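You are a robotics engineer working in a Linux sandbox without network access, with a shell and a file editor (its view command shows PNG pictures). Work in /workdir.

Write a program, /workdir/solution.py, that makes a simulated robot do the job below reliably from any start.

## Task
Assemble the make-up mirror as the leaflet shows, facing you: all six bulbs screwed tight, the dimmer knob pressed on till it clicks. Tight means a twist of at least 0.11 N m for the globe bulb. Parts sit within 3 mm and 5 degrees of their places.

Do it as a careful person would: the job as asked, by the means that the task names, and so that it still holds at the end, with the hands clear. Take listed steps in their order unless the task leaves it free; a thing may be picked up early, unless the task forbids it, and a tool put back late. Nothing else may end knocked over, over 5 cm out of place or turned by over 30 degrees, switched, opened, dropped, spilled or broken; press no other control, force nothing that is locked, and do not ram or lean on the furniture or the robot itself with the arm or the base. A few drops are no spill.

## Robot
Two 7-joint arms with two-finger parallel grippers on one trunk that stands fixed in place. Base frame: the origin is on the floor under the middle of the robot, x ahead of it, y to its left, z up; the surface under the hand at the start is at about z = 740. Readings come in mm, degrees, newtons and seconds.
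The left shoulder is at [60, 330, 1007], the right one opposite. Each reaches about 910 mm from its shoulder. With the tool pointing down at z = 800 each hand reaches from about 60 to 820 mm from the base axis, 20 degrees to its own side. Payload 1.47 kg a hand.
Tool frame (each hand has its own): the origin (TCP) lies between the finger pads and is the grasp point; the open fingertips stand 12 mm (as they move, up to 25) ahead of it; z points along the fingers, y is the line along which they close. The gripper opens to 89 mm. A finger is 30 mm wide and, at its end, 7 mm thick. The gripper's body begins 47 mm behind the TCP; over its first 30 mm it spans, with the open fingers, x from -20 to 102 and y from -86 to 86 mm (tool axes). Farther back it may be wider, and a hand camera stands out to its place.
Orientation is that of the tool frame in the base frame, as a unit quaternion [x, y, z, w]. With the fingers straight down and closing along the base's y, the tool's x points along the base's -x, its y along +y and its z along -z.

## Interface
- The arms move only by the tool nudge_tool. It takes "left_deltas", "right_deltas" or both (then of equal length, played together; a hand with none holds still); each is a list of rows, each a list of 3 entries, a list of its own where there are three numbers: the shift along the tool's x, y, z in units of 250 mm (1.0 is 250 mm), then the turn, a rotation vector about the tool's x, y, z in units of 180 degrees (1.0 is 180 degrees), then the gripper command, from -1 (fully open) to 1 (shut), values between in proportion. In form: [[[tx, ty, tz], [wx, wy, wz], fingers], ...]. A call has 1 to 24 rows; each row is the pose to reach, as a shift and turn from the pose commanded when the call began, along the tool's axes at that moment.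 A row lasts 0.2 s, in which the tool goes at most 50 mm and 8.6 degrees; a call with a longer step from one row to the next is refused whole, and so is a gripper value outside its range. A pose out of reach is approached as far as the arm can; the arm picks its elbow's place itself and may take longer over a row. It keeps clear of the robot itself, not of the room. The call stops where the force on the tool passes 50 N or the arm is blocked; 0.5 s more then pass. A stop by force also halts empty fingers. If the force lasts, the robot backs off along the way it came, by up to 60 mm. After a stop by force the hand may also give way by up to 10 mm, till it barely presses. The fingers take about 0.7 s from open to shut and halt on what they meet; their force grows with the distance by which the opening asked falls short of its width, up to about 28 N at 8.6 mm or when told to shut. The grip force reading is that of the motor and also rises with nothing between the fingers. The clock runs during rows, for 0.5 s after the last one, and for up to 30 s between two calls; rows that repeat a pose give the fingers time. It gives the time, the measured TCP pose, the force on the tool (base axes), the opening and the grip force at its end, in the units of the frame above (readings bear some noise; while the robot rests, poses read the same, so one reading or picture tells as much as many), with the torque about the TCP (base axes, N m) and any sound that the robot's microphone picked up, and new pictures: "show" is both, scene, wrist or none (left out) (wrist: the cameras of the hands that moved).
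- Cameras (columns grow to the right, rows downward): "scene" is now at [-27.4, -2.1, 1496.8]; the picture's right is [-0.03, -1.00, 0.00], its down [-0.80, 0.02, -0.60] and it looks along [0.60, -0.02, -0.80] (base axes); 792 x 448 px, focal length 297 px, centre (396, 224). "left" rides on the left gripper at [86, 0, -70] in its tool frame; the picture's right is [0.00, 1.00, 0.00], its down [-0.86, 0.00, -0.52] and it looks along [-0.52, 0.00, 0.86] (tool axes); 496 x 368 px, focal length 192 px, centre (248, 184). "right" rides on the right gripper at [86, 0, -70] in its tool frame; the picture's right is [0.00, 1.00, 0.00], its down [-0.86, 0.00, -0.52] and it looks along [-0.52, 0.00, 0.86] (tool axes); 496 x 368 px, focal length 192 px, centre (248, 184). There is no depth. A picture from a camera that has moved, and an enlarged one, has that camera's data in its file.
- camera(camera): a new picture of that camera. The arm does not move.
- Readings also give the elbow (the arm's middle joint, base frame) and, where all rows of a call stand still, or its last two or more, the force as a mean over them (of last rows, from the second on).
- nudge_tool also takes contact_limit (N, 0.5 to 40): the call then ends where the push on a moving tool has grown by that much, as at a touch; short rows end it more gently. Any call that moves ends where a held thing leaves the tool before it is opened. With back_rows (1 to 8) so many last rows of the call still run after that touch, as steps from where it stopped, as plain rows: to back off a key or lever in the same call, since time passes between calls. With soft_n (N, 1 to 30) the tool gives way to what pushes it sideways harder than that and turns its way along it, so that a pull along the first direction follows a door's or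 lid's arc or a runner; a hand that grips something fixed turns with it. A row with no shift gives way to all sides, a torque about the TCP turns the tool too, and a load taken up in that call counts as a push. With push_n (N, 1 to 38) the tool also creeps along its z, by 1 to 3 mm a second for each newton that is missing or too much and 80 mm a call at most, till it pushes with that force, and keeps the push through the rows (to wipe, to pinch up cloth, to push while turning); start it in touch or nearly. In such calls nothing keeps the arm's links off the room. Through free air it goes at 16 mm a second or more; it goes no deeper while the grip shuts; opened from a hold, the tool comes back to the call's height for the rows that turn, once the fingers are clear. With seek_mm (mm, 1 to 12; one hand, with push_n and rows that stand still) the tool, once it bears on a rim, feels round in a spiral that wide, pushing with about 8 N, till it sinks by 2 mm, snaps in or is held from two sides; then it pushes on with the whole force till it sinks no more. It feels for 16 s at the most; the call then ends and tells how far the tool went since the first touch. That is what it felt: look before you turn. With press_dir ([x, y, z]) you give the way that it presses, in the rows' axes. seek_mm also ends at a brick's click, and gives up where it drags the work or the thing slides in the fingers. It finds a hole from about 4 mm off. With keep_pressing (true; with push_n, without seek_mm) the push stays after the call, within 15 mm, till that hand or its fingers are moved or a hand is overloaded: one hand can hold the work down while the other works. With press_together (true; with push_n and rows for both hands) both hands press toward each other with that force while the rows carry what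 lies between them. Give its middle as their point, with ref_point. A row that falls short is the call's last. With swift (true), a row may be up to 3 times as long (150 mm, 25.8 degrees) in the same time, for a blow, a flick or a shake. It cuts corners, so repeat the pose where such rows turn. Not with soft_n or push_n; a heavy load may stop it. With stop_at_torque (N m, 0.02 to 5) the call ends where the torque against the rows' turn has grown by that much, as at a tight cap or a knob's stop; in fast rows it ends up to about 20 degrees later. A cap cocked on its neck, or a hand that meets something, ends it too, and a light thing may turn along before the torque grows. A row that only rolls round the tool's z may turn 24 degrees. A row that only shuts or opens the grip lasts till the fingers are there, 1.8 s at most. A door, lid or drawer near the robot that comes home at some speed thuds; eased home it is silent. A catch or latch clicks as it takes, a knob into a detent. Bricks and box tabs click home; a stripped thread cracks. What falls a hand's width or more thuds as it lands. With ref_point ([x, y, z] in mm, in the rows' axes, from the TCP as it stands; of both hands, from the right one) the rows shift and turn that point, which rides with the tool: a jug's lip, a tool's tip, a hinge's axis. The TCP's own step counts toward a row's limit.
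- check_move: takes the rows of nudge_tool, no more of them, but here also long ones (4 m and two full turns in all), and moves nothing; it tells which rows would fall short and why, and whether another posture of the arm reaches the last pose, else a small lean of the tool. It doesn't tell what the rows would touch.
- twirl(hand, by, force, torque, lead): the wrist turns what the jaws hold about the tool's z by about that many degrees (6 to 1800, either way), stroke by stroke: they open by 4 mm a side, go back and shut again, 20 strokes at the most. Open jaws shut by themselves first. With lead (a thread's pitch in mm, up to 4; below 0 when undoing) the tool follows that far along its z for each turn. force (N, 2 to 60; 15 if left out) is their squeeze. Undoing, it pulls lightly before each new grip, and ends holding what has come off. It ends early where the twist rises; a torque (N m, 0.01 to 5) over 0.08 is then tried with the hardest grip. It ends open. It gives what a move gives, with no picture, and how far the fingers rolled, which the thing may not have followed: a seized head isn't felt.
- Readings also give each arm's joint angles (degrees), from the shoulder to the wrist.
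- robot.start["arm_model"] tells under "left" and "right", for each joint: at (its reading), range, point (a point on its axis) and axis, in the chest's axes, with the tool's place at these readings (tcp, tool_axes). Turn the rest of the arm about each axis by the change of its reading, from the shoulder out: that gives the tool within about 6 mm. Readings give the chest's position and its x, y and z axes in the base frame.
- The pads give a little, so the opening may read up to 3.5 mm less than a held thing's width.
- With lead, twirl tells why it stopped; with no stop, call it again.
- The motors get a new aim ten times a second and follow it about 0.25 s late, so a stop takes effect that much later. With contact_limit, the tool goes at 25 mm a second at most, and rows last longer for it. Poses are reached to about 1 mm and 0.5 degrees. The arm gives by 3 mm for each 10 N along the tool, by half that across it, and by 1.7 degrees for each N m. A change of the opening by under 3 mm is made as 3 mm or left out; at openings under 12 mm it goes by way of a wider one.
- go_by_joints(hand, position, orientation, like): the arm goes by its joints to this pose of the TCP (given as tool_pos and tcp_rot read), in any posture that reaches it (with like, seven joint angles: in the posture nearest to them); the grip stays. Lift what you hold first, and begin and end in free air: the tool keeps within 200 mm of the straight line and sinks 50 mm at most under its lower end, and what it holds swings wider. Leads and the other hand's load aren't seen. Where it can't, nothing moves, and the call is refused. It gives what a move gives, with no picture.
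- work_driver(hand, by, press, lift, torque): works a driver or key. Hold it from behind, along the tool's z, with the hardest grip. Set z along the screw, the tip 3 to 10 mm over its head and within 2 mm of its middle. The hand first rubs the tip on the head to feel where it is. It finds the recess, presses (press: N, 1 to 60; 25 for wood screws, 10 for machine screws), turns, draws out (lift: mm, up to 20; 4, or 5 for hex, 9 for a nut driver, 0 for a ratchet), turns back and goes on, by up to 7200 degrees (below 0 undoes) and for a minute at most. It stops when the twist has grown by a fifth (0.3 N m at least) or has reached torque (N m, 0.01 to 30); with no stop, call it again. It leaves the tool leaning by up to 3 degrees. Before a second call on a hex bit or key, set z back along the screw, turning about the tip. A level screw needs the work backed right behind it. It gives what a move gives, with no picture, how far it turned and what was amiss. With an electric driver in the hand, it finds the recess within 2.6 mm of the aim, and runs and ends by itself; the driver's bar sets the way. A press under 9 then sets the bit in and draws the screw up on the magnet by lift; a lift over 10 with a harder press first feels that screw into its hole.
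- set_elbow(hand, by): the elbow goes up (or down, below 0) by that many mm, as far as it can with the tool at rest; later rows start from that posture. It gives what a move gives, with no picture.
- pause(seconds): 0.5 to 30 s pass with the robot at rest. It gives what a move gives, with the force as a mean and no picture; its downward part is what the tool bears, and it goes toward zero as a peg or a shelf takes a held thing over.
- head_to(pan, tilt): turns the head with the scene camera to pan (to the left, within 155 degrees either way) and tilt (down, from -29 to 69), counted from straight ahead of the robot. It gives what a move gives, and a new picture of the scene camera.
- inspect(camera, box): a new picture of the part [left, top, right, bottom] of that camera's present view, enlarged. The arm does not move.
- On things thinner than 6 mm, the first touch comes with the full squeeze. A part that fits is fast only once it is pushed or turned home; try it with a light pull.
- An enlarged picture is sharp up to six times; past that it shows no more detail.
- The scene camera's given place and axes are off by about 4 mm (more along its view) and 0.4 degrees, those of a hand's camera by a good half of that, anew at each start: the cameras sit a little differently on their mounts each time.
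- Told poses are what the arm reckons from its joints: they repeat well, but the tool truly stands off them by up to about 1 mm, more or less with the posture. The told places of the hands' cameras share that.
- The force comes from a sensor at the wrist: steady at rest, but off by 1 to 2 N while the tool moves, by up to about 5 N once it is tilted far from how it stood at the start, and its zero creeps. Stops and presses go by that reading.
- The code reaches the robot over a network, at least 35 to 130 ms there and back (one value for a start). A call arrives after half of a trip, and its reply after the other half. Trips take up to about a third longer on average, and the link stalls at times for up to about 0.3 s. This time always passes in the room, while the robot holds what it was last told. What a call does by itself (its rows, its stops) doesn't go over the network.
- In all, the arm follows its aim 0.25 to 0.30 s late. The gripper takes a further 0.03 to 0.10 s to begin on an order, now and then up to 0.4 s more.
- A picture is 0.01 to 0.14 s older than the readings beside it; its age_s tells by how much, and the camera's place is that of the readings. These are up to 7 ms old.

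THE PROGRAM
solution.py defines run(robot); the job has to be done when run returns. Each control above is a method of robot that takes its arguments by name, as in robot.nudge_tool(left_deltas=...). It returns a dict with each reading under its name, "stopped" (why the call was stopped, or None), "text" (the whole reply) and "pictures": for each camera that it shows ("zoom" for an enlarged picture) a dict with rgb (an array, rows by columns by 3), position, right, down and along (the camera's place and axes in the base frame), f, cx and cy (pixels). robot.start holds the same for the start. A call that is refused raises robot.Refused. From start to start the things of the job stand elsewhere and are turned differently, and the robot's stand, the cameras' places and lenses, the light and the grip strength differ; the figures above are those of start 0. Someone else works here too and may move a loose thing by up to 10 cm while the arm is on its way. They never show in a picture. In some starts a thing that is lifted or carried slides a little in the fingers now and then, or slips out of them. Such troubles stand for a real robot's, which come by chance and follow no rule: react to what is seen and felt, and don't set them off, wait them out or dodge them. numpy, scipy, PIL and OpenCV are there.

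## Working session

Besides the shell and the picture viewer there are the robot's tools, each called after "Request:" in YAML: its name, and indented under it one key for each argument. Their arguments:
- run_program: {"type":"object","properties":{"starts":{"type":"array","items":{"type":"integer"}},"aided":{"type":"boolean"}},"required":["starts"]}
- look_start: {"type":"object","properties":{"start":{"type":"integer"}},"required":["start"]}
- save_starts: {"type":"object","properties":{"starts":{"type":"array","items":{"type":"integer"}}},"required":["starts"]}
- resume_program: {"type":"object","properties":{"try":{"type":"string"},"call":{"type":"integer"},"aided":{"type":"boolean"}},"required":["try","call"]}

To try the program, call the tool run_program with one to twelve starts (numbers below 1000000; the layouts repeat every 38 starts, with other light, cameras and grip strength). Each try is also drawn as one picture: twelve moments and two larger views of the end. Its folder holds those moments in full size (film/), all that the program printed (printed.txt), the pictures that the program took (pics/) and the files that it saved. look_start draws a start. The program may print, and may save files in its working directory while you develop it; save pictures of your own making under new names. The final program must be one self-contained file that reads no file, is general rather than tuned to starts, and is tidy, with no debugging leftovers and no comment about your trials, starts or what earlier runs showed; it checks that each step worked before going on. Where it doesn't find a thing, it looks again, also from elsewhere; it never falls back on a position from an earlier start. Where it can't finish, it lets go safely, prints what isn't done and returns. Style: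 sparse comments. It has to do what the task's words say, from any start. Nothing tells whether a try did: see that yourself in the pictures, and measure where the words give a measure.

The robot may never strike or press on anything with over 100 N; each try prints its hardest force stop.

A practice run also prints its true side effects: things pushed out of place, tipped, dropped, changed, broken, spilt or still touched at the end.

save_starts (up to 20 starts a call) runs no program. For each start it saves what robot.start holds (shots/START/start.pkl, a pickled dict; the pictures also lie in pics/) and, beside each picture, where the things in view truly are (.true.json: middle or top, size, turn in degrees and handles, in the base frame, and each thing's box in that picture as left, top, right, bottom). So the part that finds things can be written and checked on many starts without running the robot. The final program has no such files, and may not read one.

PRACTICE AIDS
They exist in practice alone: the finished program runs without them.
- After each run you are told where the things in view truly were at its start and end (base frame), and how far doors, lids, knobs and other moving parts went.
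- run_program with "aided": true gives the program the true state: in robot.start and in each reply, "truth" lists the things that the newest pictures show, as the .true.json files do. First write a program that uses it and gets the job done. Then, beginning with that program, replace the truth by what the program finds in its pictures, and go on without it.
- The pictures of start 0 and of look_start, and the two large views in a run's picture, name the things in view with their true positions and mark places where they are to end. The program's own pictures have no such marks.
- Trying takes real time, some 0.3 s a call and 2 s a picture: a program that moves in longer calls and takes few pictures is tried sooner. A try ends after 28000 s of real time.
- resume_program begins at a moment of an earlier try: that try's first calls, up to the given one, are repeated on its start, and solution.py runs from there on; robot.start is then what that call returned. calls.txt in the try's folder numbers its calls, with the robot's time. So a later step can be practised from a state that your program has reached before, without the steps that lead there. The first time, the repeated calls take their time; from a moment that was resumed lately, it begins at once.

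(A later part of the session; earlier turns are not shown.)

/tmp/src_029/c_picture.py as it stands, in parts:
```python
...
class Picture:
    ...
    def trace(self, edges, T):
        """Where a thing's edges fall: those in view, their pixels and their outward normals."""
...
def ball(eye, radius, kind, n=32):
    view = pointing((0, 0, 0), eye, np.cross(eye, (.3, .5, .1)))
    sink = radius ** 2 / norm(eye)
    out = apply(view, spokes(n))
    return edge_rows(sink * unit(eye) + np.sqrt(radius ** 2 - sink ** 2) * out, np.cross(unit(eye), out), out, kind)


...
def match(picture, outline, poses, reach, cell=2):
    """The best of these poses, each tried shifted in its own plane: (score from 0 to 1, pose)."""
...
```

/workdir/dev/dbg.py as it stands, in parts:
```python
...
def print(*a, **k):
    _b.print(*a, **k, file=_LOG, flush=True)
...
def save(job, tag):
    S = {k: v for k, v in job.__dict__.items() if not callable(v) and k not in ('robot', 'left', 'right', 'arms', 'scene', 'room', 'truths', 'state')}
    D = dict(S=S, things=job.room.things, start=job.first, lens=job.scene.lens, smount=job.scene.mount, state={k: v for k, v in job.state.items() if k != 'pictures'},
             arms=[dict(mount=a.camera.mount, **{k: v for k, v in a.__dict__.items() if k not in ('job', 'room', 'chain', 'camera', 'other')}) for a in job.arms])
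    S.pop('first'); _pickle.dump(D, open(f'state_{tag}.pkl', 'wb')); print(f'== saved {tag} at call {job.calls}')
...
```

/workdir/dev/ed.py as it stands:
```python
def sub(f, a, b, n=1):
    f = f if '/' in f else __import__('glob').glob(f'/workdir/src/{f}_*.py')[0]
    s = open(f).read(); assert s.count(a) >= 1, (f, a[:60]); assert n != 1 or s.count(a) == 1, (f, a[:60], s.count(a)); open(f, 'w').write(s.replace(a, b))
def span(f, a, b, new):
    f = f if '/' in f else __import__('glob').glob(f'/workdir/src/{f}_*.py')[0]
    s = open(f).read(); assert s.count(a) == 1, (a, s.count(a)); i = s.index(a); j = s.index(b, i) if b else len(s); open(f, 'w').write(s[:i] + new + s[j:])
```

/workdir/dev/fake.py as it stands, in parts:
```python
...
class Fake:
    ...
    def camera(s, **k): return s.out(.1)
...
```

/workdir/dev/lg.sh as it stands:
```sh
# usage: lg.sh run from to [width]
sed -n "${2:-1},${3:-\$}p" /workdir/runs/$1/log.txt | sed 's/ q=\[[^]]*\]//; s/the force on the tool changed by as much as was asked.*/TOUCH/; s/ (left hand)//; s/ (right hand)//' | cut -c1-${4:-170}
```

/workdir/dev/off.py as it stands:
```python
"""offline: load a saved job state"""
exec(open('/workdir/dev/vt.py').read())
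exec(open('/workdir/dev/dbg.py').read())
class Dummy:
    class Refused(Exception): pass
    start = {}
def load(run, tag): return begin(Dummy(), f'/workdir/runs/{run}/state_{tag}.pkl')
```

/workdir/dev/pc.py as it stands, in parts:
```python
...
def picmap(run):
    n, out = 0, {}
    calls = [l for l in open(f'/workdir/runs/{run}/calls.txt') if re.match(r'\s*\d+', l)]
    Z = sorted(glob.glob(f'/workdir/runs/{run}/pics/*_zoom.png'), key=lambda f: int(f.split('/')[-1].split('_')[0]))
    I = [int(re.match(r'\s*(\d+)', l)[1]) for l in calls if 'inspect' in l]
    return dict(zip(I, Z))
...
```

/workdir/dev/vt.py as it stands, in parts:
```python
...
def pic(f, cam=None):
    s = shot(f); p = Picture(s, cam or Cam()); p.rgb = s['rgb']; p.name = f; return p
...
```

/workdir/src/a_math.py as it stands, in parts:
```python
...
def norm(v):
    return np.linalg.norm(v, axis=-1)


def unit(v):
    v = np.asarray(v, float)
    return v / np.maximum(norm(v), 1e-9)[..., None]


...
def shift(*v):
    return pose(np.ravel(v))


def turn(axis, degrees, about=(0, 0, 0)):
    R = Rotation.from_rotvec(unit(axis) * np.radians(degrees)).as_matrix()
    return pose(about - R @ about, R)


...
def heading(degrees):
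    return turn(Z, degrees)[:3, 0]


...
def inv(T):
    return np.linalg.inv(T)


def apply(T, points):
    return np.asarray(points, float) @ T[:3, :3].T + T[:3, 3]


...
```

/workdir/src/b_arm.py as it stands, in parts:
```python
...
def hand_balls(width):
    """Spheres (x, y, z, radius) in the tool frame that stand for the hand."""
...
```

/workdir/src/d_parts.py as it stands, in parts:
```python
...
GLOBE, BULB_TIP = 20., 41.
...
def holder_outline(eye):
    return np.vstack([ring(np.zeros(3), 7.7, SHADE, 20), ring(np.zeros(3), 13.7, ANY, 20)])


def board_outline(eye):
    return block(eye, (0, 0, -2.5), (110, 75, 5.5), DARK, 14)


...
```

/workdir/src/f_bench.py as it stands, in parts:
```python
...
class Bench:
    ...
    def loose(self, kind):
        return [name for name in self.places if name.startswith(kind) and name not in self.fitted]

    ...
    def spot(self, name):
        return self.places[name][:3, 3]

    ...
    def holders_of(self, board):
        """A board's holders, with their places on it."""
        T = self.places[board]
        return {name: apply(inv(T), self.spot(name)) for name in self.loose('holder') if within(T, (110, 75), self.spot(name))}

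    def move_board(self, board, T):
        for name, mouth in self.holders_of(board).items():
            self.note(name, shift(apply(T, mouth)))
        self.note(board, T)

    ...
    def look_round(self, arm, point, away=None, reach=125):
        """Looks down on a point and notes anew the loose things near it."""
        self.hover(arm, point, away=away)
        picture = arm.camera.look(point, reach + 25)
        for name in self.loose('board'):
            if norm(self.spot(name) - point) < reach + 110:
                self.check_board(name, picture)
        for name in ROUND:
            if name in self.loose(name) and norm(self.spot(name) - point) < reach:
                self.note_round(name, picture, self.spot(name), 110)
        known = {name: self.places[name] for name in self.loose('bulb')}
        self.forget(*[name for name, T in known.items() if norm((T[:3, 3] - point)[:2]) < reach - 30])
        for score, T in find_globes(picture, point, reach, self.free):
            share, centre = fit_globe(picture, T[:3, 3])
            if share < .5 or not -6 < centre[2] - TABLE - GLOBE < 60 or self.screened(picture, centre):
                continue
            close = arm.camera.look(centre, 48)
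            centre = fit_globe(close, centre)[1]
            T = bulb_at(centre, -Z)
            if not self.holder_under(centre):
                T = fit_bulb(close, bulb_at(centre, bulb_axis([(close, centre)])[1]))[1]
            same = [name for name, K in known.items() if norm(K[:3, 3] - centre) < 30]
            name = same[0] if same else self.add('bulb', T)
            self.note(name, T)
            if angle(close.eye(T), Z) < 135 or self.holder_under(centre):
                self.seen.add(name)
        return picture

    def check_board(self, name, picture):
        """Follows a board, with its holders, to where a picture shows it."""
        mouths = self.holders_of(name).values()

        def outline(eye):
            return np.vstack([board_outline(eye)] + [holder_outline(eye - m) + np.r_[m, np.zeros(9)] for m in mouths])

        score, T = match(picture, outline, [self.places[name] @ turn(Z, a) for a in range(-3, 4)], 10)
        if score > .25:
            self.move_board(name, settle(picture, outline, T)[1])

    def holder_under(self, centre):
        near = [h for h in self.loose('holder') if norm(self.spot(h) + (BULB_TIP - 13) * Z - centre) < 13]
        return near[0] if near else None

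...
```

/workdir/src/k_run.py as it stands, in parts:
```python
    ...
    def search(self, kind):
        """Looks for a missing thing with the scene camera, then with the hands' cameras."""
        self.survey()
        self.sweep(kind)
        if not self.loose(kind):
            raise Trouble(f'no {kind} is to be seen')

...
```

```bash
cd /workdir; cat dev/w5.py dev/vt.py dev/pc.py; ls runs/031_start4/state*; grep -n "look_round" runs/031_start4/log.txt | head -30
```

```text
import os; os.environ['FAKE']='1'
exec(open('/workdir/dev/off.py').read())
exec(open('/workdir/dev/pc.py').read().split("if __name__")[0])
ims=[]
job0 = load('031_start4', 'c94'); job = load('031_start4', 'c253')
cam = Cam(); cam.mount = job.left.camera.mount
pm = picmap('031_start4')
for c in (183, 202, 213):
    c = max(k for k in pm if k <= c); p = pic(pm[c], cam)
    for j in (job0, job):
        ims.append(label(draw(p, [(board_outline, j.places['board 5'])] + [(holder_outline, j.places[n]) for n in j.loose('holder')], 1), str(c)))
sheet(ims[::2] + ims[1::2], 3)
print(job0.places['board 5'], job.places['board 5'])
"""offline vision test helpers"""
import os; os.environ['FAKE']='1'; os.environ['OMP_NUM_THREADS']='1'
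import glob, json, re, time, pickle
from PIL import Image
exec(''.join(open(f).read() for f in sorted(glob.glob('/workdir/src/*.py'))))
np.set_printoptions(precision=2, suppress=True, linewidth=200)
class Cam:
    def __init__(s): s.mount = np.zeros(6)
def shot(f):
    p = json.load(open(f.replace('.png', '.json'))); p['rgb'] = np.array(Image.open(f).convert('RGB')); return p
def pic(f, cam=None):
    s = shot(f); p = Picture(s, cam or Cam()); p.rgb = s['rgb']; p.name = f; return p
def zooms(d): return sorted(glob.glob(d + '/pics/*_zoom.png'))
def draw(p, items, sc=2, crop=None):
    im = cv2.resize(p.rgb, None, fx=sc, fy=sc, interpolation=cv2.INTER_CUBIC); U = []
    for outline, T in items:
        e, u, n = p.trace(outline(p.eye(T)), T); U.append(u)
        for a, b in zip(u, n):
            q = ((a + .5) * sc - .5); cv2.circle(im, tuple((q * 8).astype(int)), 8, (0, 255, 255), -1, cv2.LINE_AA, 3)
    if crop and len(np.vstack(U)):
        U = np.vstack(U) * sc; c = (U.min(0) + U.max(0)) / 2; im = cv2.getRectSubPix(im, (crop, crop), tuple(map(float, c)))
    return im
def sheet(ims, cols, out='/workdir/v/a.png'):
    h = max(i.shape[0] for i in ims); w = max(i.shape[1] for i in ims); S = np.zeros((h * ((len(ims) + cols - 1) // cols), w * cols, 3), 'u1')
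    for k, i in enumerate(ims): S[k // cols * h:k // cols * h + i.shape[0], k % cols * w:k % cols * w + i.shape[1]] = i
    Image.fromarray(S).save(out)
def label(im, t): im = np.ascontiguousarray(im); cv2.putText(im, t, (3, 14), 0, .45, (255, 255, 0), 1, cv2.LINE_AA); return im
def survey(d):
    """scene overview, calibration pictures and close-ups of an e9 run"""
    Z_ = zooms(d); T = json.load(open(d + '/truth.json')); names = [l.split(None, 2)[2].strip() for l in open(d + '/log.txt') if l.startswith('PIC')]
    st = int(d.split('start')[-1]); cams = {'left': Cam(), 'right': Cam()}; out = dict(truth=T, cal={'left': [], 'right': []}, close=[], cams=cams, scene=[f for f in Z_[:4]])
    c = [t for t in T if t['name'] == 'mirror frame'][0]; k = 4
    nl = sum(1 for n in names if 'foot' not in n and json.loads(n[n.index('['):])[1] > c['centre'][1])
    for h, ns in (('left', names[:nl]), ('right', names[nl:])):
        out['cal'][h] = [pic(f, cams[h]) for f in Z_[k:k + 3]]; k += 3
        for n in ns:
            cc = json.loads(n[n.index('['):]); out['close'].append(([t for t in T if t['centre'] == cc][0], pic(Z_[k], cams[h]))); k += 1
    out['F'] = flat(*c['centre'][:2], 781, c['yaw']) @ shift(0, 31, 0); return out
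def misses(p, outline, T, window=1.5):
    """signed edge misses in mm (outward +), edges"""
    edges, u, normals = p.trace(outline(p.eye(T)), T); k = p.f / apply(inv(p.pose) @ T, edges[:, :3])[:, 2]
    m, b = p.edges_near(u, normals, edges[:, 9:], max(3, window * k.mean()))
    return m / k, b, edges
def tune(make, x0, cases, steps, rounds=2):
    """cases(outline) -> [(picture, T)]; coordinate search on robust miss"""
    def cost(x):
        o = make(*x); m = np.concatenate([misses(p, o, T)[0] for p, T in cases(o)]); return np.mean(1 - np.exp(-(m / .5) ** 2)), np.median(np.abs(m))
    x = np.array(x0, float); best = cost(x)
    for r in range(rounds):
        for i in range(len(x)):
            for sg in (1, -1):
                while steps[i]:
                    y = x.copy(); y[i] += sg * steps[i] / (r + 1); c = cost(y)
                    if c[0] < best[0] - 1e-3: x, best = y, c
                    else: break
        print(x, best)
    return x
def surveys():
    Ss = [survey(d) for d in sorted(glob.glob('/workdir/runs/010*'))]
    for S in Ss:
        for hd in ('left', 'right'):
            P = S['cal'][hd]; fit(P, frame_outline, S['F'], (8, 8, .7, .1, .1, 2), 6, mount=(2.5, 2.5, 5, .25, .25, .25))
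    return Ss
def tpose(t):
    c = t['centre']; n = t['name']
    if 'foot' in n: return flat(c[0], c[1], TABLE, t['yaw'])
    if 'knob' in n or 'dish' in n: return flat(c[0], c[1], t['foot_top_z'][1], t['yaw'])
    if 'board' in n: return flat(c[0], c[1], BOARD_TOP, t['yaw'] + 90)
def mosaic(files, f=900):
    shots = [shot(x) for x in files]; W, H = 1650, 760; middle = np.array([825., 330]); canvas = np.full((H, W, 3), 110, np.uint8)
    for sh in sorted(shots, key=lambda s: s['f']):
        s = f / sh['f']; place = np.c_[s * np.eye(2), middle - .5 - s * (np.array([sh['cx'], sh['cy']]) - .5)]
        cv2.warpAffine(sh['rgb'], place, (W, H), canvas, borderMode=cv2.BORDER_TRANSPARENT)
    p = Picture({**shots[0], 'rgb': canvas, 'f': f, 'cx': middle[0], 'cy': middle[1]}, Cam()); p.rgb = canvas; return p
def overviews():
    for d in sorted(glob.glob('/workdir/runs/010*')) + [x for x in sorted(glob.glob('/workdir/runs/009*')) if int(x.split('start')[1]) not in (1, 6, 11, 14)]:
        yield d, mosaic(zooms(d)[:4]), json.load(open(d + '/truth.json'))
"""call number -> picture file of a whole try"""
import glob, re
def picmap(run):
    n, out = 0, {}
    calls = [l for l in open(f'/workdir/runs/{run}/calls.txt') if re.match(r'\s*\d+', l)]
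    Z = sorted(glob.glob(f'/workdir/runs/{run}/pics/*_zoom.png'), key=lambda f: int(f.split('/')[-1].split('_')[0]))
    I = [int(re.match(r'\s*(\d+)', l)[1]) for l in calls if 'inspect' in l]
    return dict(zip(I, Z))
if __name__ == '__main__':
    import sys
    from PIL import Image
    m = picmap(sys.argv[1]); ims = [Image.open(m[int(c)]).resize((496, 368)) for c in sys.argv[2:]]; w = min(3, len(ims))
    S = Image.new('RGB', (496 * w, 368 * ((len(ims) + w - 1) // w)))
    for i, im in enumerate(ims): S.paste(im, (i % w * 496, i // w * 368))
    S.save('/workdir/v/a.png')
runs/031_start4/state_c253.pkl
runs/031_start4/state_c326.pkl
runs/031_start4/state_c35.pkl
runs/031_start4/state_c372.pkl
runs/031_start4/state_c421.pkl
runs/031_start4/state_c49.pkl
runs/031_start4/state_c490.pkl
runs/031_start4/state_c547.pkl
runs/031_start4/state_c623.pkl
runs/031_start4/state_c637.pkl
runs/031_start4/state_c650.pkl
runs/031_start4/state_c664.pkl
runs/031_start4/state_c678.pkl
runs/031_start4/state_c72.pkl
runs/031_start4/state_c94.pkl
60:>> look_round right
93:>> look_round left
139:>> look_round right
166:>> look_round right
214:>> look_round left
238:>> look_round left
263:>> look_round left
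```

```bash
cd /workdir; sh dev/lg.sh 031_start4 1 2000 170 | awk '/#59[0-9]|#60[0-9]|#61[0-9]|#62[0-3]/{p=1} p{print} /#623/{exit}' | sed -E 's/ q=\[.*\]//' | cut -c1-190 | head -60; echo; grep -h -A2 "nudg3 . contact_limit=4" runs/03[01]_*/log.txt | grep -E "nudg3|nudg4|standing_out" | sed -E 's/ p=\[.*\] F=/ F=/; s/ T=\[.*q=\[[^]]*\]//' | cut -c1-130 | head -70
```

```text
#591 t=975.8 nudg20 L stop_at_torque=0.12 p=[629.7 91.1 1035.4] F=[-0.1 -1.4 0.5] T=[0.09 0.09 0.24] op=40.0 
#592 t=981.6 nudg20 L stop_at_torque=0.12 p=[630.2 90.6 1032.7] F=[-1.2 -0.5 0.8] T=[-0.05 0.15 0.26] op=40.0 
   standing_out: 29.4
#594 t=983.0 nudg3 L contact_limit=4 p=[628.8 90.4 1031.6] F=[0.0 -1.1 0.9] T=[-0.04 0.15 0.19] op=40.0 
   standing_out: 32.5
#596 t=987.9 nudg20 L  p=[627.4 91.0 1034.6] F=[-0.5 -1.2 0.6] T=[0.06 0.09 0.19] op=40.0 
#597 t=992.5 nudg20 L  p=[626.5 91.4 1031.8] F=[-0.1 -1.3 1.0] T=[0.01 0.15 0.20] op=40.0 
#598 t=994.3 nudg6 L contact_limit=4 p=[614.7 91.8 1033.4] F=[0.2 -1.3 1.0] T=[-0.01 0.16 0.19] op=40.0 
#599 t=995.3 nudg2 L  p=[579.7 93.0 1032.5] F=[0.2 -1.2 0.6] T=[0.00 0.10 0.19] op=40.0 
   see_socket: 0 [674.7 91.6 1035.0] z [-1.000 0.006 0.009] vs seat [-0.9 1.2 -3.4]
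   check_bulb: grasp [-1.40 -0.13 8.00] axis [-0.301 -0.010 0.954]
#602 t=997.7 nudg4 L  p=[622.4 92.0 1034.0] F=[0.1 -1.3 0.9] T=[0.00 0.15 0.22] op=40.0 
#603 t=999.7 nudg7 L contact_limit=4 p=[629.6 91.6 1033.2] F=[-0.7 -1.2 1.2] T=[0.00 0.14 0.21] op=40.0 
   standing_out: 31.7
#605 t=1004.9 nudg20 L stop_at_torque=0.12 p=[629.9 91.8 1034.6] F=[-1.4 -1.2 0.9] T=[0.08 0.16 0.23] op=40.0 
#606 t=1009.5 nudg20 L stop_at_torque=0.12 p=[631.0 90.7 1033.1] F=[-0.1 -1.0 0.9] T=[-0.05 0.12 0.25] op=40.0 
   standing_out: 40.8
#608 t=1011.0 nudg3 L contact_limit=4 p=[628.6 90.9 1032.0] F=[0.1 -1.3 1.2] T=[-0.06 0.19 0.23] op=40.0 
   standing_out: 34.0
   start_thread: 303.33463677620153
#610 t=1012.2 nudg1 L  p=[628.7 90.9 1032.1] F=[0.3 -1.4 1.3] T=[-0.05 0.16 0.23] op=49.1 heard: thud
#611 t=1015.8 nudg15 L  p=[628.8 90.9 1032.4] F=[0.1 -1.4 1.0] T=[-0.05 0.13 0.24] op=49.1 
!! regrip: a bulb is not seen in its socket
!! tighten: a bulb is not seen in its socket
!! fit_bulb: a bulb is not seen in its socket
Setback: a bulb is not seen in its socket.
>> clear_hand left
#613 t=1019.4 nudg5 L contact_limit=15 p=[566.6 81.6 1016.7] F=[0.6 -1.4 1.0] T=[-0.06 0.11 0.25] op=49.1 
>> clear_hand right
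>> survey
#614 t=1021.9 go_b L  p=[452.7 198.0 971.8] F=[0.1 -1.1 0.8] T=[-0.04 0.07 0.16] op=49.1 
#615 t=1024.2 go_b L  p=[315.6 366.2 1103.2] F=[0.2 -1.0 0.4] T=[0.17 0.05 0.03] op=49.1 
    bulb 21 at [419.2 40.4 749.3] err [-4.8 3.4 -14.7] yaw -26.6/65.0 tilt 0.0/69 (#623)

#450 t=681.1 nudg3 L contact_limit=4 F=[3.1 -0.6 0.2] 
   standing_out: 35.5
#561 t=859.7 nudg3 L contact_limit=4 F=[3.0 -0.8 -1.2] 
   standing_out: 35.2
#255 t=386.6 nudg3 L contact_limit=4 F=[-0.2 -0.5 0.7] stopped in row 3 (left hand): the force on the tool changed by as much as w
#410 t=656.3 nudg3 R contact_limit=4 F=[-0.3 0.1 -0.9] stopped in row 3 (right hand): the force on the tool changed by as much as 
#530 t=857.9 nudg3 R contact_limit=4 F=[1.5 -3.1 1.2] 
   standing_out: 34.4
#267 t=401.6 nudg3 L contact_limit=4 F=[3.5 1.9 -0.3] 
   standing_out: 35.9
#334 t=506.6 nudg3 L contact_limit=4 F=[1.3 1.7 2.8] 
   standing_out: 36.4
#381 t=587.8 nudg3 L contact_limit=4 F=[1.4 1.3 2.7] 
   standing_out: 35.3
#358 t=541.6 nudg3 L contact_limit=4 F=[4.0 -0.6 -4.4] 
   standing_out: 34.9
#523 t=806.8 nudg3 R contact_limit=4 F=[2.3 -1.3 -0.9] 
   standing_out: 34.3
#568 t=887.0 nudg3 R contact_limit=4 F=[4.0 -1.4 -0.1] 
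   standing_out: 33.8
#458 t=775.9 nudg3 R contact_limit=4 F=[0.7 -0.4 0.9] stopped in row 3 (right hand): the force on the tool changed by as much as w
#529 t=890.0 nudg3 R contact_limit=4 F=[1.7 0.5 0.1] 
   standing_out: 34.7
#577 t=979.5 nudg3 R contact_limit=4 F=[3.1 -0.4 -1.2] 
   standing_out: 35.6
#300 t=456.1 nudg3 L contact_limit=4 F=[0.9 0.4 -0.2] stopped in row 3 (left hand): the force on the tool changed by as much as wa
#346 t=539.7 nudg3 L contact_limit=4 F=[0.3 0.8 2.7] 
   standing_out: 35.1
#394 t=626.9 nudg3 R contact_limit=4 F=[0.6 -0.7 0.2] stopped in row 3 (right hand): the force on the tool changed by as much as w
#464 t=740.9 nudg3 R contact_limit=4 F=[-0.3 -2.0 1.6] stopped in row 2 (right hand): the force on the tool changed by as much as 
#344 t=539.6 nudg3 R contact_limit=4 F=[0.3 -2.0 2.4] 
   standing_out: 34.1
#393 t=629.0 nudg3 R contact_limit=4 F=[0.4 -1.2 2.7] 
   standing_out: 34.6
#440 t=709.9 nudg3 L contact_limit=4 F=[1.2 -2.3 1.7] 
   standing_out: 34.9
#566 t=925.0 nudg3 L contact_limit=4 F=[0.6 -1.3 0.6] 
   standing_out: 32.7
#594 t=983.0 nudg3 L contact_limit=4 F=[0.0 -1.1 0.9] 
   standing_out: 32.5
#608 t=1011.0 nudg3 L contact_limit=4 F=[0.1 -1.3 1.2] 
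   standing_out: 34.0
#311 t=497.9 nudg3 L contact_limit=4 F=[-0.9 -0.8 -2.0] 
   standing_out: 36.1
#356 t=582.5 nudg3 L contact_limit=4 F=[-0.2 -0.3 -2.9] 
   standing_out: 34.8
#534 t=894.1 nudg3 R contact_limit=4 F=[5.8 -1.0 -0.6] hardest press of base, trunk or arm so far: 44 N | stops so far: 1
   standing_out: 32.6
```

```bash
cd /workdir; cat > dev/so.py <<'E'
import re, glob, sys
for f in sorted(glob.glob(sys.argv[1] + '/log.txt')):
    L = open(f).read().split('\n'); row = []
    for l in L:
        if 'check_bulb:' in l and not row: row = []
        m = re.search(r'check_bulb: grasp \[(.*?)\] axis \[(.*?)\]', l)
        if m: a = [float(x) for x in m[2].split()]; row.append(f'tilt{57.3 * (a[0] ** 2 + a[1] ** 2) ** .5:.1f}')
        if 'standing_out' in l: row.append(l.split()[-1])
        if re.search(r'nudg3 . contact_limit=4', l): row.append('PULL' + ('!' if 'stopped' in l else '') + re.search(r'F=\[(\S+)', l)[1])
        if 'start_thread' in l: print(f.split('/')[1], ' '.join(row), l.split()[-1][:5]); row = []
E
python3 dev/so.py 'runs/03[01]_*'
```

```text
030_start1 tilt5.7 tilt5.5 37.7 35.4 134.5
030_start1 tilt0.4 tilt0.8 36.4 35.0 300.0
030_start1 tilt0.4 tilt0.5 35.7 33.4 33.9 300.2
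030_start1 tilt1.6 tilt0.3 37.6 36.5 PULL3.1 35.5 165.1
030_start1 tilt1.0 tilt1.1 37.4 35.3 35.5 255.1
030_start1 tilt3.2 tilt3.2 37.0 34.1 PULL3.0 35.2 300.0
030_start11 tilt0.9 tilt0.6 39.2 35.3 PULL!-0.2 134.9
030_start11 tilt0.3 tilt0.5 37.2 35.3 36.5 300.0
030_start11 tilt1.1 tilt1.0 37.3 34.6 35.4 300.2
030_start11 tilt0.7 tilt0.6 37.1 35.0 PULL!-0.3 135.0
030_start11 tilt0.5 tilt0.4 36.5 35.0 34.4 299.4
030_start11 tilt0.1 tilt0.2 37.0 34.2 PULL1.5 34.4 299.9
030_start3 tilt0.6 tilt0.4 37.8 36.5 PULL3.5 35.9 134.9
030_start3 tilt1.7 tilt1.1 38.1 36.0 PULL1.3 36.4 300.1
030_start3 tilt0.8 tilt0.2 37.2 35.1 PULL1.4 35.3 300.3
030_start3 tilt0.4 tilt0.2 37.4 34.7 34.6 135.0
030_start3 tilt0.6 tilt0.7 37.6 35.4 36.0 300.0
030_start3 tilt1.4 tilt1.2 37.1 34.2 35.4 299.7
030_start6 tilt0.6 tilt0.4 37.3 34.7 104.9
030_start6 tilt2.8 tilt2.9 37.4 34.2 PULL4.0 34.9 300.0
030_start6 tilt0.9 tilt0.8 37.3 33.9 34.2 300.0
030_start6 tilt0.3 tilt0.5 36.4 35.5 135.1
030_start6 tilt0.4 tilt0.3 36.5 33.8 PULL2.3 34.3 299.9
030_start6 tilt0.2 tilt0.6 38.6 33.5 PULL4.0 33.8 300.0
031_start0 tilt0.3 tilt0.2 38.1 34.9 135.2
031_start0 tilt0.5 tilt0.7 37.8 34.5 35.5 300.1
031_start0 tilt0.9 tilt0.4 37.3 35.5 36.2 299.9
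031_start0 tilt1.0 tilt1.1 37.6 36.7 PULL!0.7 135.1
031_start0 tilt0.8 tilt1.0 36.4 34.0 PULL1.7 34.7 299.9
031_start0 tilt1.0 tilt0.7 38.0 35.3 PULL3.1 35.6 299.9
031_start2 tilt0.5 tilt0.3 37.2 35.9 135.1
031_start2 tilt0.2 tilt0.3 38.2 34.5 PULL!0.9 299.7
031_start2 tilt0.4 tilt0.3 38.0 34.6 PULL0.3 35.1 300.0
031_start2 tilt1.5 tilt1.6 36.4 35.6 PULL!0.6 134.9
031_start2 tilt0.6 tilt0.4 36.6 33.9 PULL!-0.3 300.0
031_start2 tilt0.8 tilt0.8 37.4 33.9 33.3 300.2
031_start4 tilt1.6 tilt2.0 37.1 36.2 134.8
031_start4 tilt1.4 tilt1.3 37.0 34.1 PULL0.3 34.1 300.2
031_start4 tilt0.4 tilt0.4 37.6 34.0 PULL0.4 34.6 300.0
031_start4 tilt0.6 tilt0.5 37.6 35.8 PULL1.2 34.9 135.4
031_start4 tilt11.3 tilt16.6 28.7 34.6 37.2 tilt15.9 25.5 36.1 36.1 303.0
031_start4 tilt13.8 tilt14.1 29.4 29.0 PULL0.6 32.7 tilt17.0 31.5 40.5 43.3 tilt17.2 32.3 29.4 PULL0.0 32.5 tilt17.3 31.7 40.8 PULL0.1 34.0 303.3
031_start5 tilt0.7 tilt0.3 35.9 34.0 135.1
031_start5 tilt0.4 tilt0.1 38.4 36.3 PULL-0.9 36.1 299.8
031_start5 tilt5.6 tilt2.1 37.0 34.7 PULL-0.2 34.8 300.1
031_start5 tilt0.5 tilt1.2 36.6 35.8 35.9 165.1
031_start5 tilt0.5 tilt0.4 37.3 33.7 34.4 300.1
031_start5 tilt0.4 tilt0.6 tilt0.7 37.6 31.8 PULL5.8 32.6 300.0
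```

```bash
cd /workdir; cat > dev/w10.py <<'E'
import re, glob, sys
exec(open('/workdir/dev/pc.py').read().split("if __name__")[0])
from PIL import Image
ims = []
for f in sorted(glob.glob('runs/03[01]_*/log.txt')):
    run = f.split('/')[1]; L = open(f).read().split('\n'); pm = picmap(run); out = []
    for i, l in enumerate(L):
        if l.startswith('>> take') and 'bulb' in l:
            j = next(j for j in range(i, len(L)) if L[j].startswith(('   grasp', '!!')))
            if L[j].startswith('!!') or 'check_bulb' not in L[j + 2]: continue
            c = max(k for k in pm if k < int(L[j - 1].split()[0][1:])); tool = [float(x) for x in re.search(r'tool \[(.*?)\]', L[j])[1].split()]
            out.append((c, round(57.3 * (tool[0] ** 2 + tool[1] ** 2) ** .5)))
            if run in ('031_start4', '030_start1'): ims.append(Image.open(pm[c]).resize((372, 276)))
    print(run, out)
S = Image.new('RGB', (372 * 4, 276 * 3))
for i, im in enumerate(ims[:12]): S.paste(im, (i % 4 * 372, i // 4 * 276))
S.save('v/a.png')
E
python3 dev/w10.py
```

```text
030_start1 [(269, 7), (339, 1), (385, 0), (434, 0), (495, 0), (546, 8)]
030_start11 [(240, 1), (306, 0), (349, 0), (396, 1), (467, 0), (513, 0)]
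030_start3 [(252, 1), (318, 0), (364, 0), (414, 1), (482, 1), (532, 0)]
030_start6 [(262, 0), (343, 16), (391, 0), (438, 1), (507, 0), (552, 0)]
031_start0 [(275, 0), (350, 1), (396, 1), (444, 0), (513, 1), (561, 0)]
031_start2 [(218, 1), (283, 0), (329, 0), (379, 0), (447, 0), (496, 0)]
031_start4 [(256, 1), (328, 0), (376, 0), (425, 1), (492, 21), (551, 21)]
031_start5 [(230, 0), (294, 0), (340, 7), (384, 1), (446, 0), (493, 0), (518, 0)]
```

View /workdir/v/a.png

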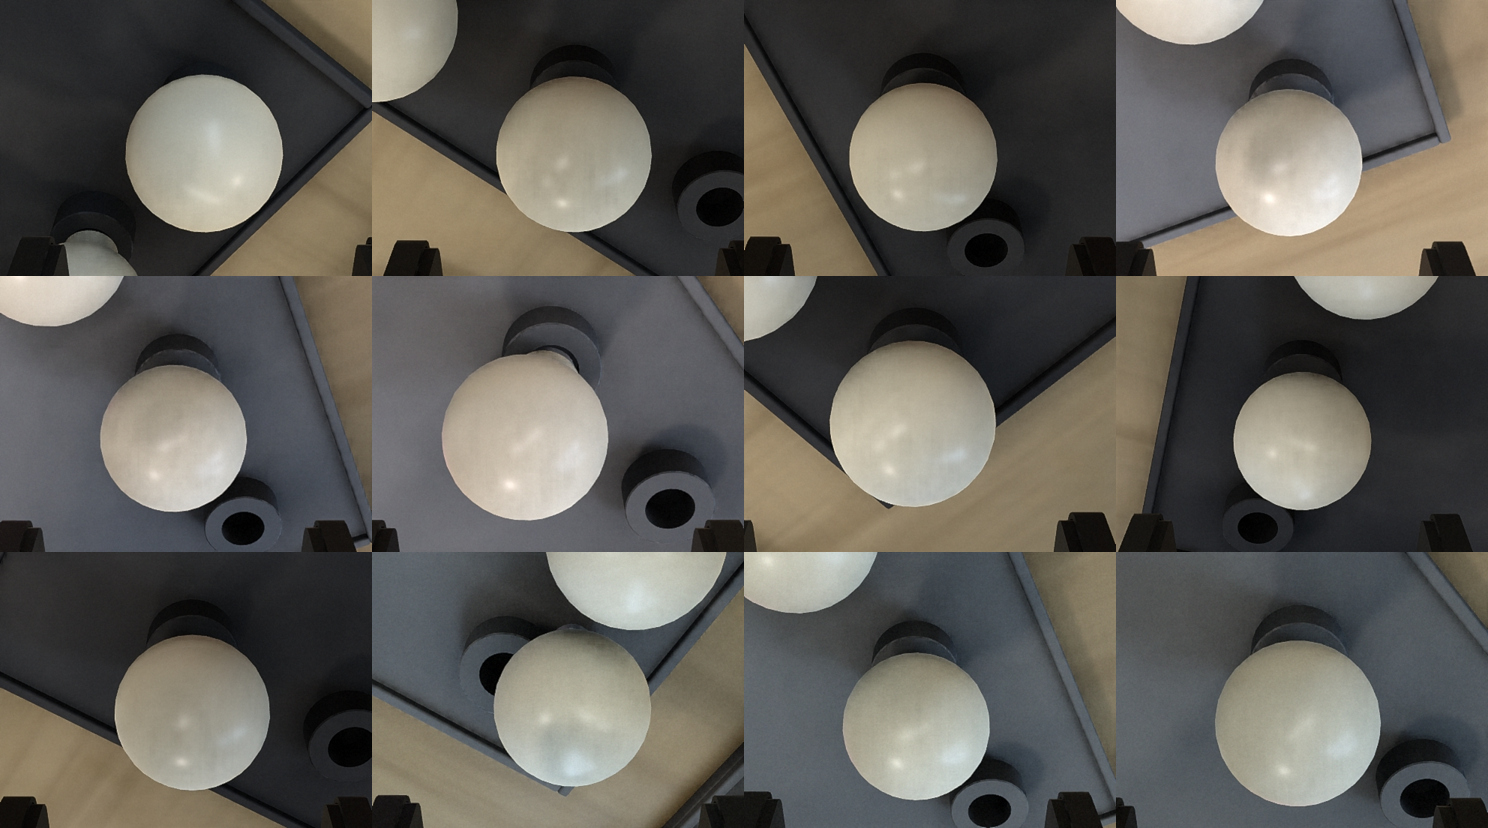

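```bash
cd /workdir; python3 - <<'E'
exec(open('dev/ed.py').read())
span('f', "    def check_board(self, name, picture):", "    def holder_under(self, centre):", '''    def check_board(self, arm, name, picture):
        """Follows a board, with its holders, to where a picture shows it past the fingers and the things on it."""
        T, fingers = self.places[name], hand_balls(arm.opening)
        eye, fingers = picture.eye(T), fingers[fingers[:, 2] > -70]
        rows = np.vstack([board_outline(eye)] + [holder_outline(eye - m) + np.r_[m, np.zeros(9)] for m in self.holders_of(name).values()])
        covers = [(apply(arm.pose, ball[:3]), ball[3]) for ball in fingers]
        covers += [(self.spot(thing), radius) for kind, radius in (('bulb', GLOBE), ('knob', 15), ('dish', 32)) for thing in self.loose(kind)]
        for centre, radius in covers:
            sight, edges = apply(inv(T), centre) - eye, rows[:, :3] - eye
            rows = rows[norm(unit(edges) - unit(sight)) > radius / norm(sight) + 4 / norm(edges)]
        if len(picture.trace(rows, T)[0]) < 25:
            return
        guesses = T, match(picture, lambda eye: rows, [T @ turn(Z, a) for a in range(-3, 4)], 10)[1]
        share, found = max((settle(picture, lambda eye: rows, guess) for guess in guesses),
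                           key=lambda f: f[0] - .02 * norm(f[1][:3, 3] - T[:3, 3]))
        if share > .55:
            self.move_board(name, found)

''')
sub('f', "self.check_board(name, picture)", "self.check_board(arm, name, picture)")
E
cat > dev/w11.py <<'E'
import os; os.environ['FAKE']='1'
exec(open('/workdir/dev/off.py').read())
exec(open('/workdir/dev/pc.py').read().split("if __name__")[0])
import copy
rng = np.random.default_rng(0); _s = settle; last = []
def settle(*a, **k):
    r = _s(*a, **k); last.append((round(r[0], 2), len(a[0].trace(a[1](0), r[1])[0]))); return r
for f in sorted(glob.glob('/workdir/runs/03[01]_*/log.txt')):
    run = f.split('/')[-2]; L = open(f).read().split('\n'); pm = picmap(run)
    states = sorted(int(re.search(r'c(\d+)', s.split('/')[-1])[1]) for s in glob.glob(f'/workdir/runs/{run}/state_c*'))
    first = load(run, f'c{states[0]}')
    for i, l in enumerate(L):
        if not l.startswith('>> look_round'): continue
        j = i + 1
        while L[j].startswith('#'): j += 1
        if j == i + 1: continue
        c = int(L[j - 1].split()[0][1:]) + 1
        if c not in pm or c < states[0]: continue
        job = load(run, f'c{max(s for s in states if s <= c)}'); arm = getattr(job, l.split()[2]); p = pic(pm[c], arm.camera)
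        H = p.told @ inv(arm.camera.offset); job.state[arm.side + '_tool_pos'] = H[:3, 3] - arm.bias; job.state[arm.side + '_tcp_rot'] = Rotation.from_matrix(H[:3, :3]).as_quat(); job.state[arm.side + '_opening'] = 89
        point = apply(p.told, (0, 0, 250))
        for b in job.loose('board'):
            if norm(job.spot(b) - point) > 235: continue
            job.move_board(b, first.places[b]); T0 = first.places[b]; H0 = {n: job.spot(n) for n in job.holders_of(b)}; out = []
            for d in (0, 7):
                job.move_board(b, T0 @ shift(d * heading(rng.uniform(0, 360))) @ turn(Z, d / 5 * rng.choice([-1, 1]))); last.clear()
                job.check_board(arm, b, p); out.append(f'{max(norm(job.spot(n) - h) for n, h in H0.items()):4.1f} {str(last):38}')
            print(run, c, b, *out)
E
time python3 dev/w11.py | sed 's/np.float64//g'
```

```text
030_start1 44 board 1  1.9 [((0.98), 88), ((0.98), 88)]  1.9 [((0.21), 85), ((0.9), 91)]
030_start1 67 board 5  1.4 [((1.0), 144), ((1.0), 144)]  1.4 [((0.26), 141), ((0.99), 141)]
030_start1 121 board 1  1.2 [((0.62), 108), ((0.62), 108)]  8.3 [((0.31), 93), ((0.55), 99)]
030_start1 169 board 5  0.4 [((0.99), 95), ((0.99), 95)]  0.4 [((0.29), 111), ((0.91), 110)]
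030_start1 204 board 5  0.0 []                                      8.2 []                                    
030_start1 259 board 1  1.1 [((1.0), 37), ((1.0), 37)]  1.1 [((0.6), 57), ((0.75), 56)]
030_start1 263 board 1  1.4 [((0.98), 45), ((0.98), 45)]  1.5 [((0.6), 57), ((0.79), 57)]
030_start1 430 board 5  2.2 [((1.0), 36), ((1.0), 36)]  2.2 [((0.78), 41), ((0.98), 41)]
030_start11 39 board 1  1.3 [((0.91), 142), ((0.91), 142)]  1.4 [((0.25), 141), ((0.9), 143)]
030_start11 83 board 1  1.5 [((0.94), 118), ((0.92), 118)]  1.6 [((0.16), 123), ((0.89), 123)]
030_start11 110 board 5  1.2 [((0.98), 122), ((0.98), 122)]  1.2 [((0.24), 139), ((0.97), 131)]
030_start11 144 board 5  2.0 [((0.77), 141), ((0.77), 141)]  2.0 [((0.16), 148), ((0.74), 148)]
030_start3 56 board 1  3.5 [((0.99), 146), ((0.99), 146)]  3.5 [((0.27), 153), ((0.98), 153)]
030_start3 80 board 5  0.2 [((0.99), 118), ((0.99), 118)]  0.2 [((0.22), 120), ((0.99), 120)]
030_start3 115 board 5  1.6 [((0.67), 122), ((0.67), 122)]  1.6 [((0.21), 126), ((0.68), 126)]
030_start3 148 board 1  3.6 [((1.0), 43), ((0.25), 44)]  3.6 [((0.98), 44), ((0.84), 45)]
030_start3 236 board 5  0.0 []                                      9.0 []                                    
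030_start6 46 board 5  1.7 [((1.0), 156), ((1.0), 156)]  1.7 [((0.24), 157), ((0.99), 157)]
030_start6 74 board 1  1.9 [((0.98), 151), ((0.98), 151)]  1.9 [((0.29), 156), ((0.97), 156)]
030_start6 136 board 5  2.0 [((1.0), 118), ((1.0), 118)]  2.0 [((0.19), 120), ((0.99), 120)]
030_start6 172 board 1  1.9 [((0.98), 151), ((0.98), 151)]  1.9 [((0.22), 155), ((0.97), 155)]
031_start0 35 board 1  0.9 [((0.99), 98), ((0.99), 98)]  1.0 [((0.31), 87), ((0.99), 92)]
031_start0 68 board 1  1.4 [((1.0), 107), ((1.0), 107)]  1.4 [((0.23), 117), ((0.97), 117)]
031_start0 97 board 5  1.0 [((1.0), 154), ((1.0), 154)]  1.0 [((0.28), 155), ((0.99), 155)]
031_start0 148 board 5  5.2 [((0.36), 87), ((0.81), 89)]  5.2 [((0.24), 94), ((0.82), 89)]
031_start0 165 board 5  0.0 []                                      8.0 []                                    
031_start0 185 board 5  0.0 []                                      8.1 []                                    
031_start0 206 board 1  0.0 []                                      8.7 []                                    
031_start2 50 board 1  0.6 [((0.98), 108), ((0.98), 108)]  0.6 [((0.2), 103), ((0.93), 103)]
031_start2 76 board 5  1.8 [((0.99), 151), ((0.99), 151)]  1.8 [((0.21), 141), ((0.99), 141)]
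031_start2 116 board 1  1.1 [((0.7), 122), ((0.7), 122)]  1.1 [((0.36), 126), ((0.68), 126)]
031_start2 164 board 5  3.8 [((1.0), 31), ((1.0), 31)]  3.8 [((0.45), 31), ((0.94), 31)]
031_start4 51 board 1  0.7 [((1.0), 105), ((1.0), 105)]  0.7 [((0.29), 106), ((0.97), 113)]
031_start4 76 board 5  1.6 [((1.0), 148), ((1.0), 148)]  1.6 [((0.28), 152), ((0.99), 151)]
031_start4 111 board 1  1.2 [((0.7), 147), ((0.7), 147)]  1.2 [((0.31), 137), ((0.69), 137)]
031_start4 131 board 1  0.0 [((0.37), 102), ((0.38), 102)]  8.1 [((0.1), 105), ((0.38), 105)]
031_start4 165 board 5  2.0 [((0.66), 95), ((0.6), 94)]  3.5 [((0.19), 96), ((0.6), 94)]
031_start4 183 board 5  0.0 []                                      7.9 []                                    
031_start4 202 board 5  2.3 [((0.61), 54), ((0.56), 54)]  8.6 [((0.27), 70), ((0.52), 66)]
031_start5 50 board 1  1.0 [((1.0), 145), ((1.0), 145)]  1.0 [((0.21), 150), ((1.0), 150)]
031_start5 75 board 5  2.7 [((0.98), 133), ((0.98), 133)]  2.7 [((0.33), 139), ((0.94), 139)]
031_start5 109 board 5  2.8 [((0.95), 40), ((0.95), 40)]  2.9 [((0.76), 49), ((0.94), 50)]
031_start5 175 board 1  0.0 [((0.47), 136), ((0.47), 136)]  8.9 [((0.16), 126), ((0.47), 136)]
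031_start5 515 board 1  2.9 [((1.0), 124), ((1.0), 124)]  2.9 [((0.24), 122), ((1.0), 124)]
real	0m7.639s
user	0m6.702s
sys	0m0.784s
```

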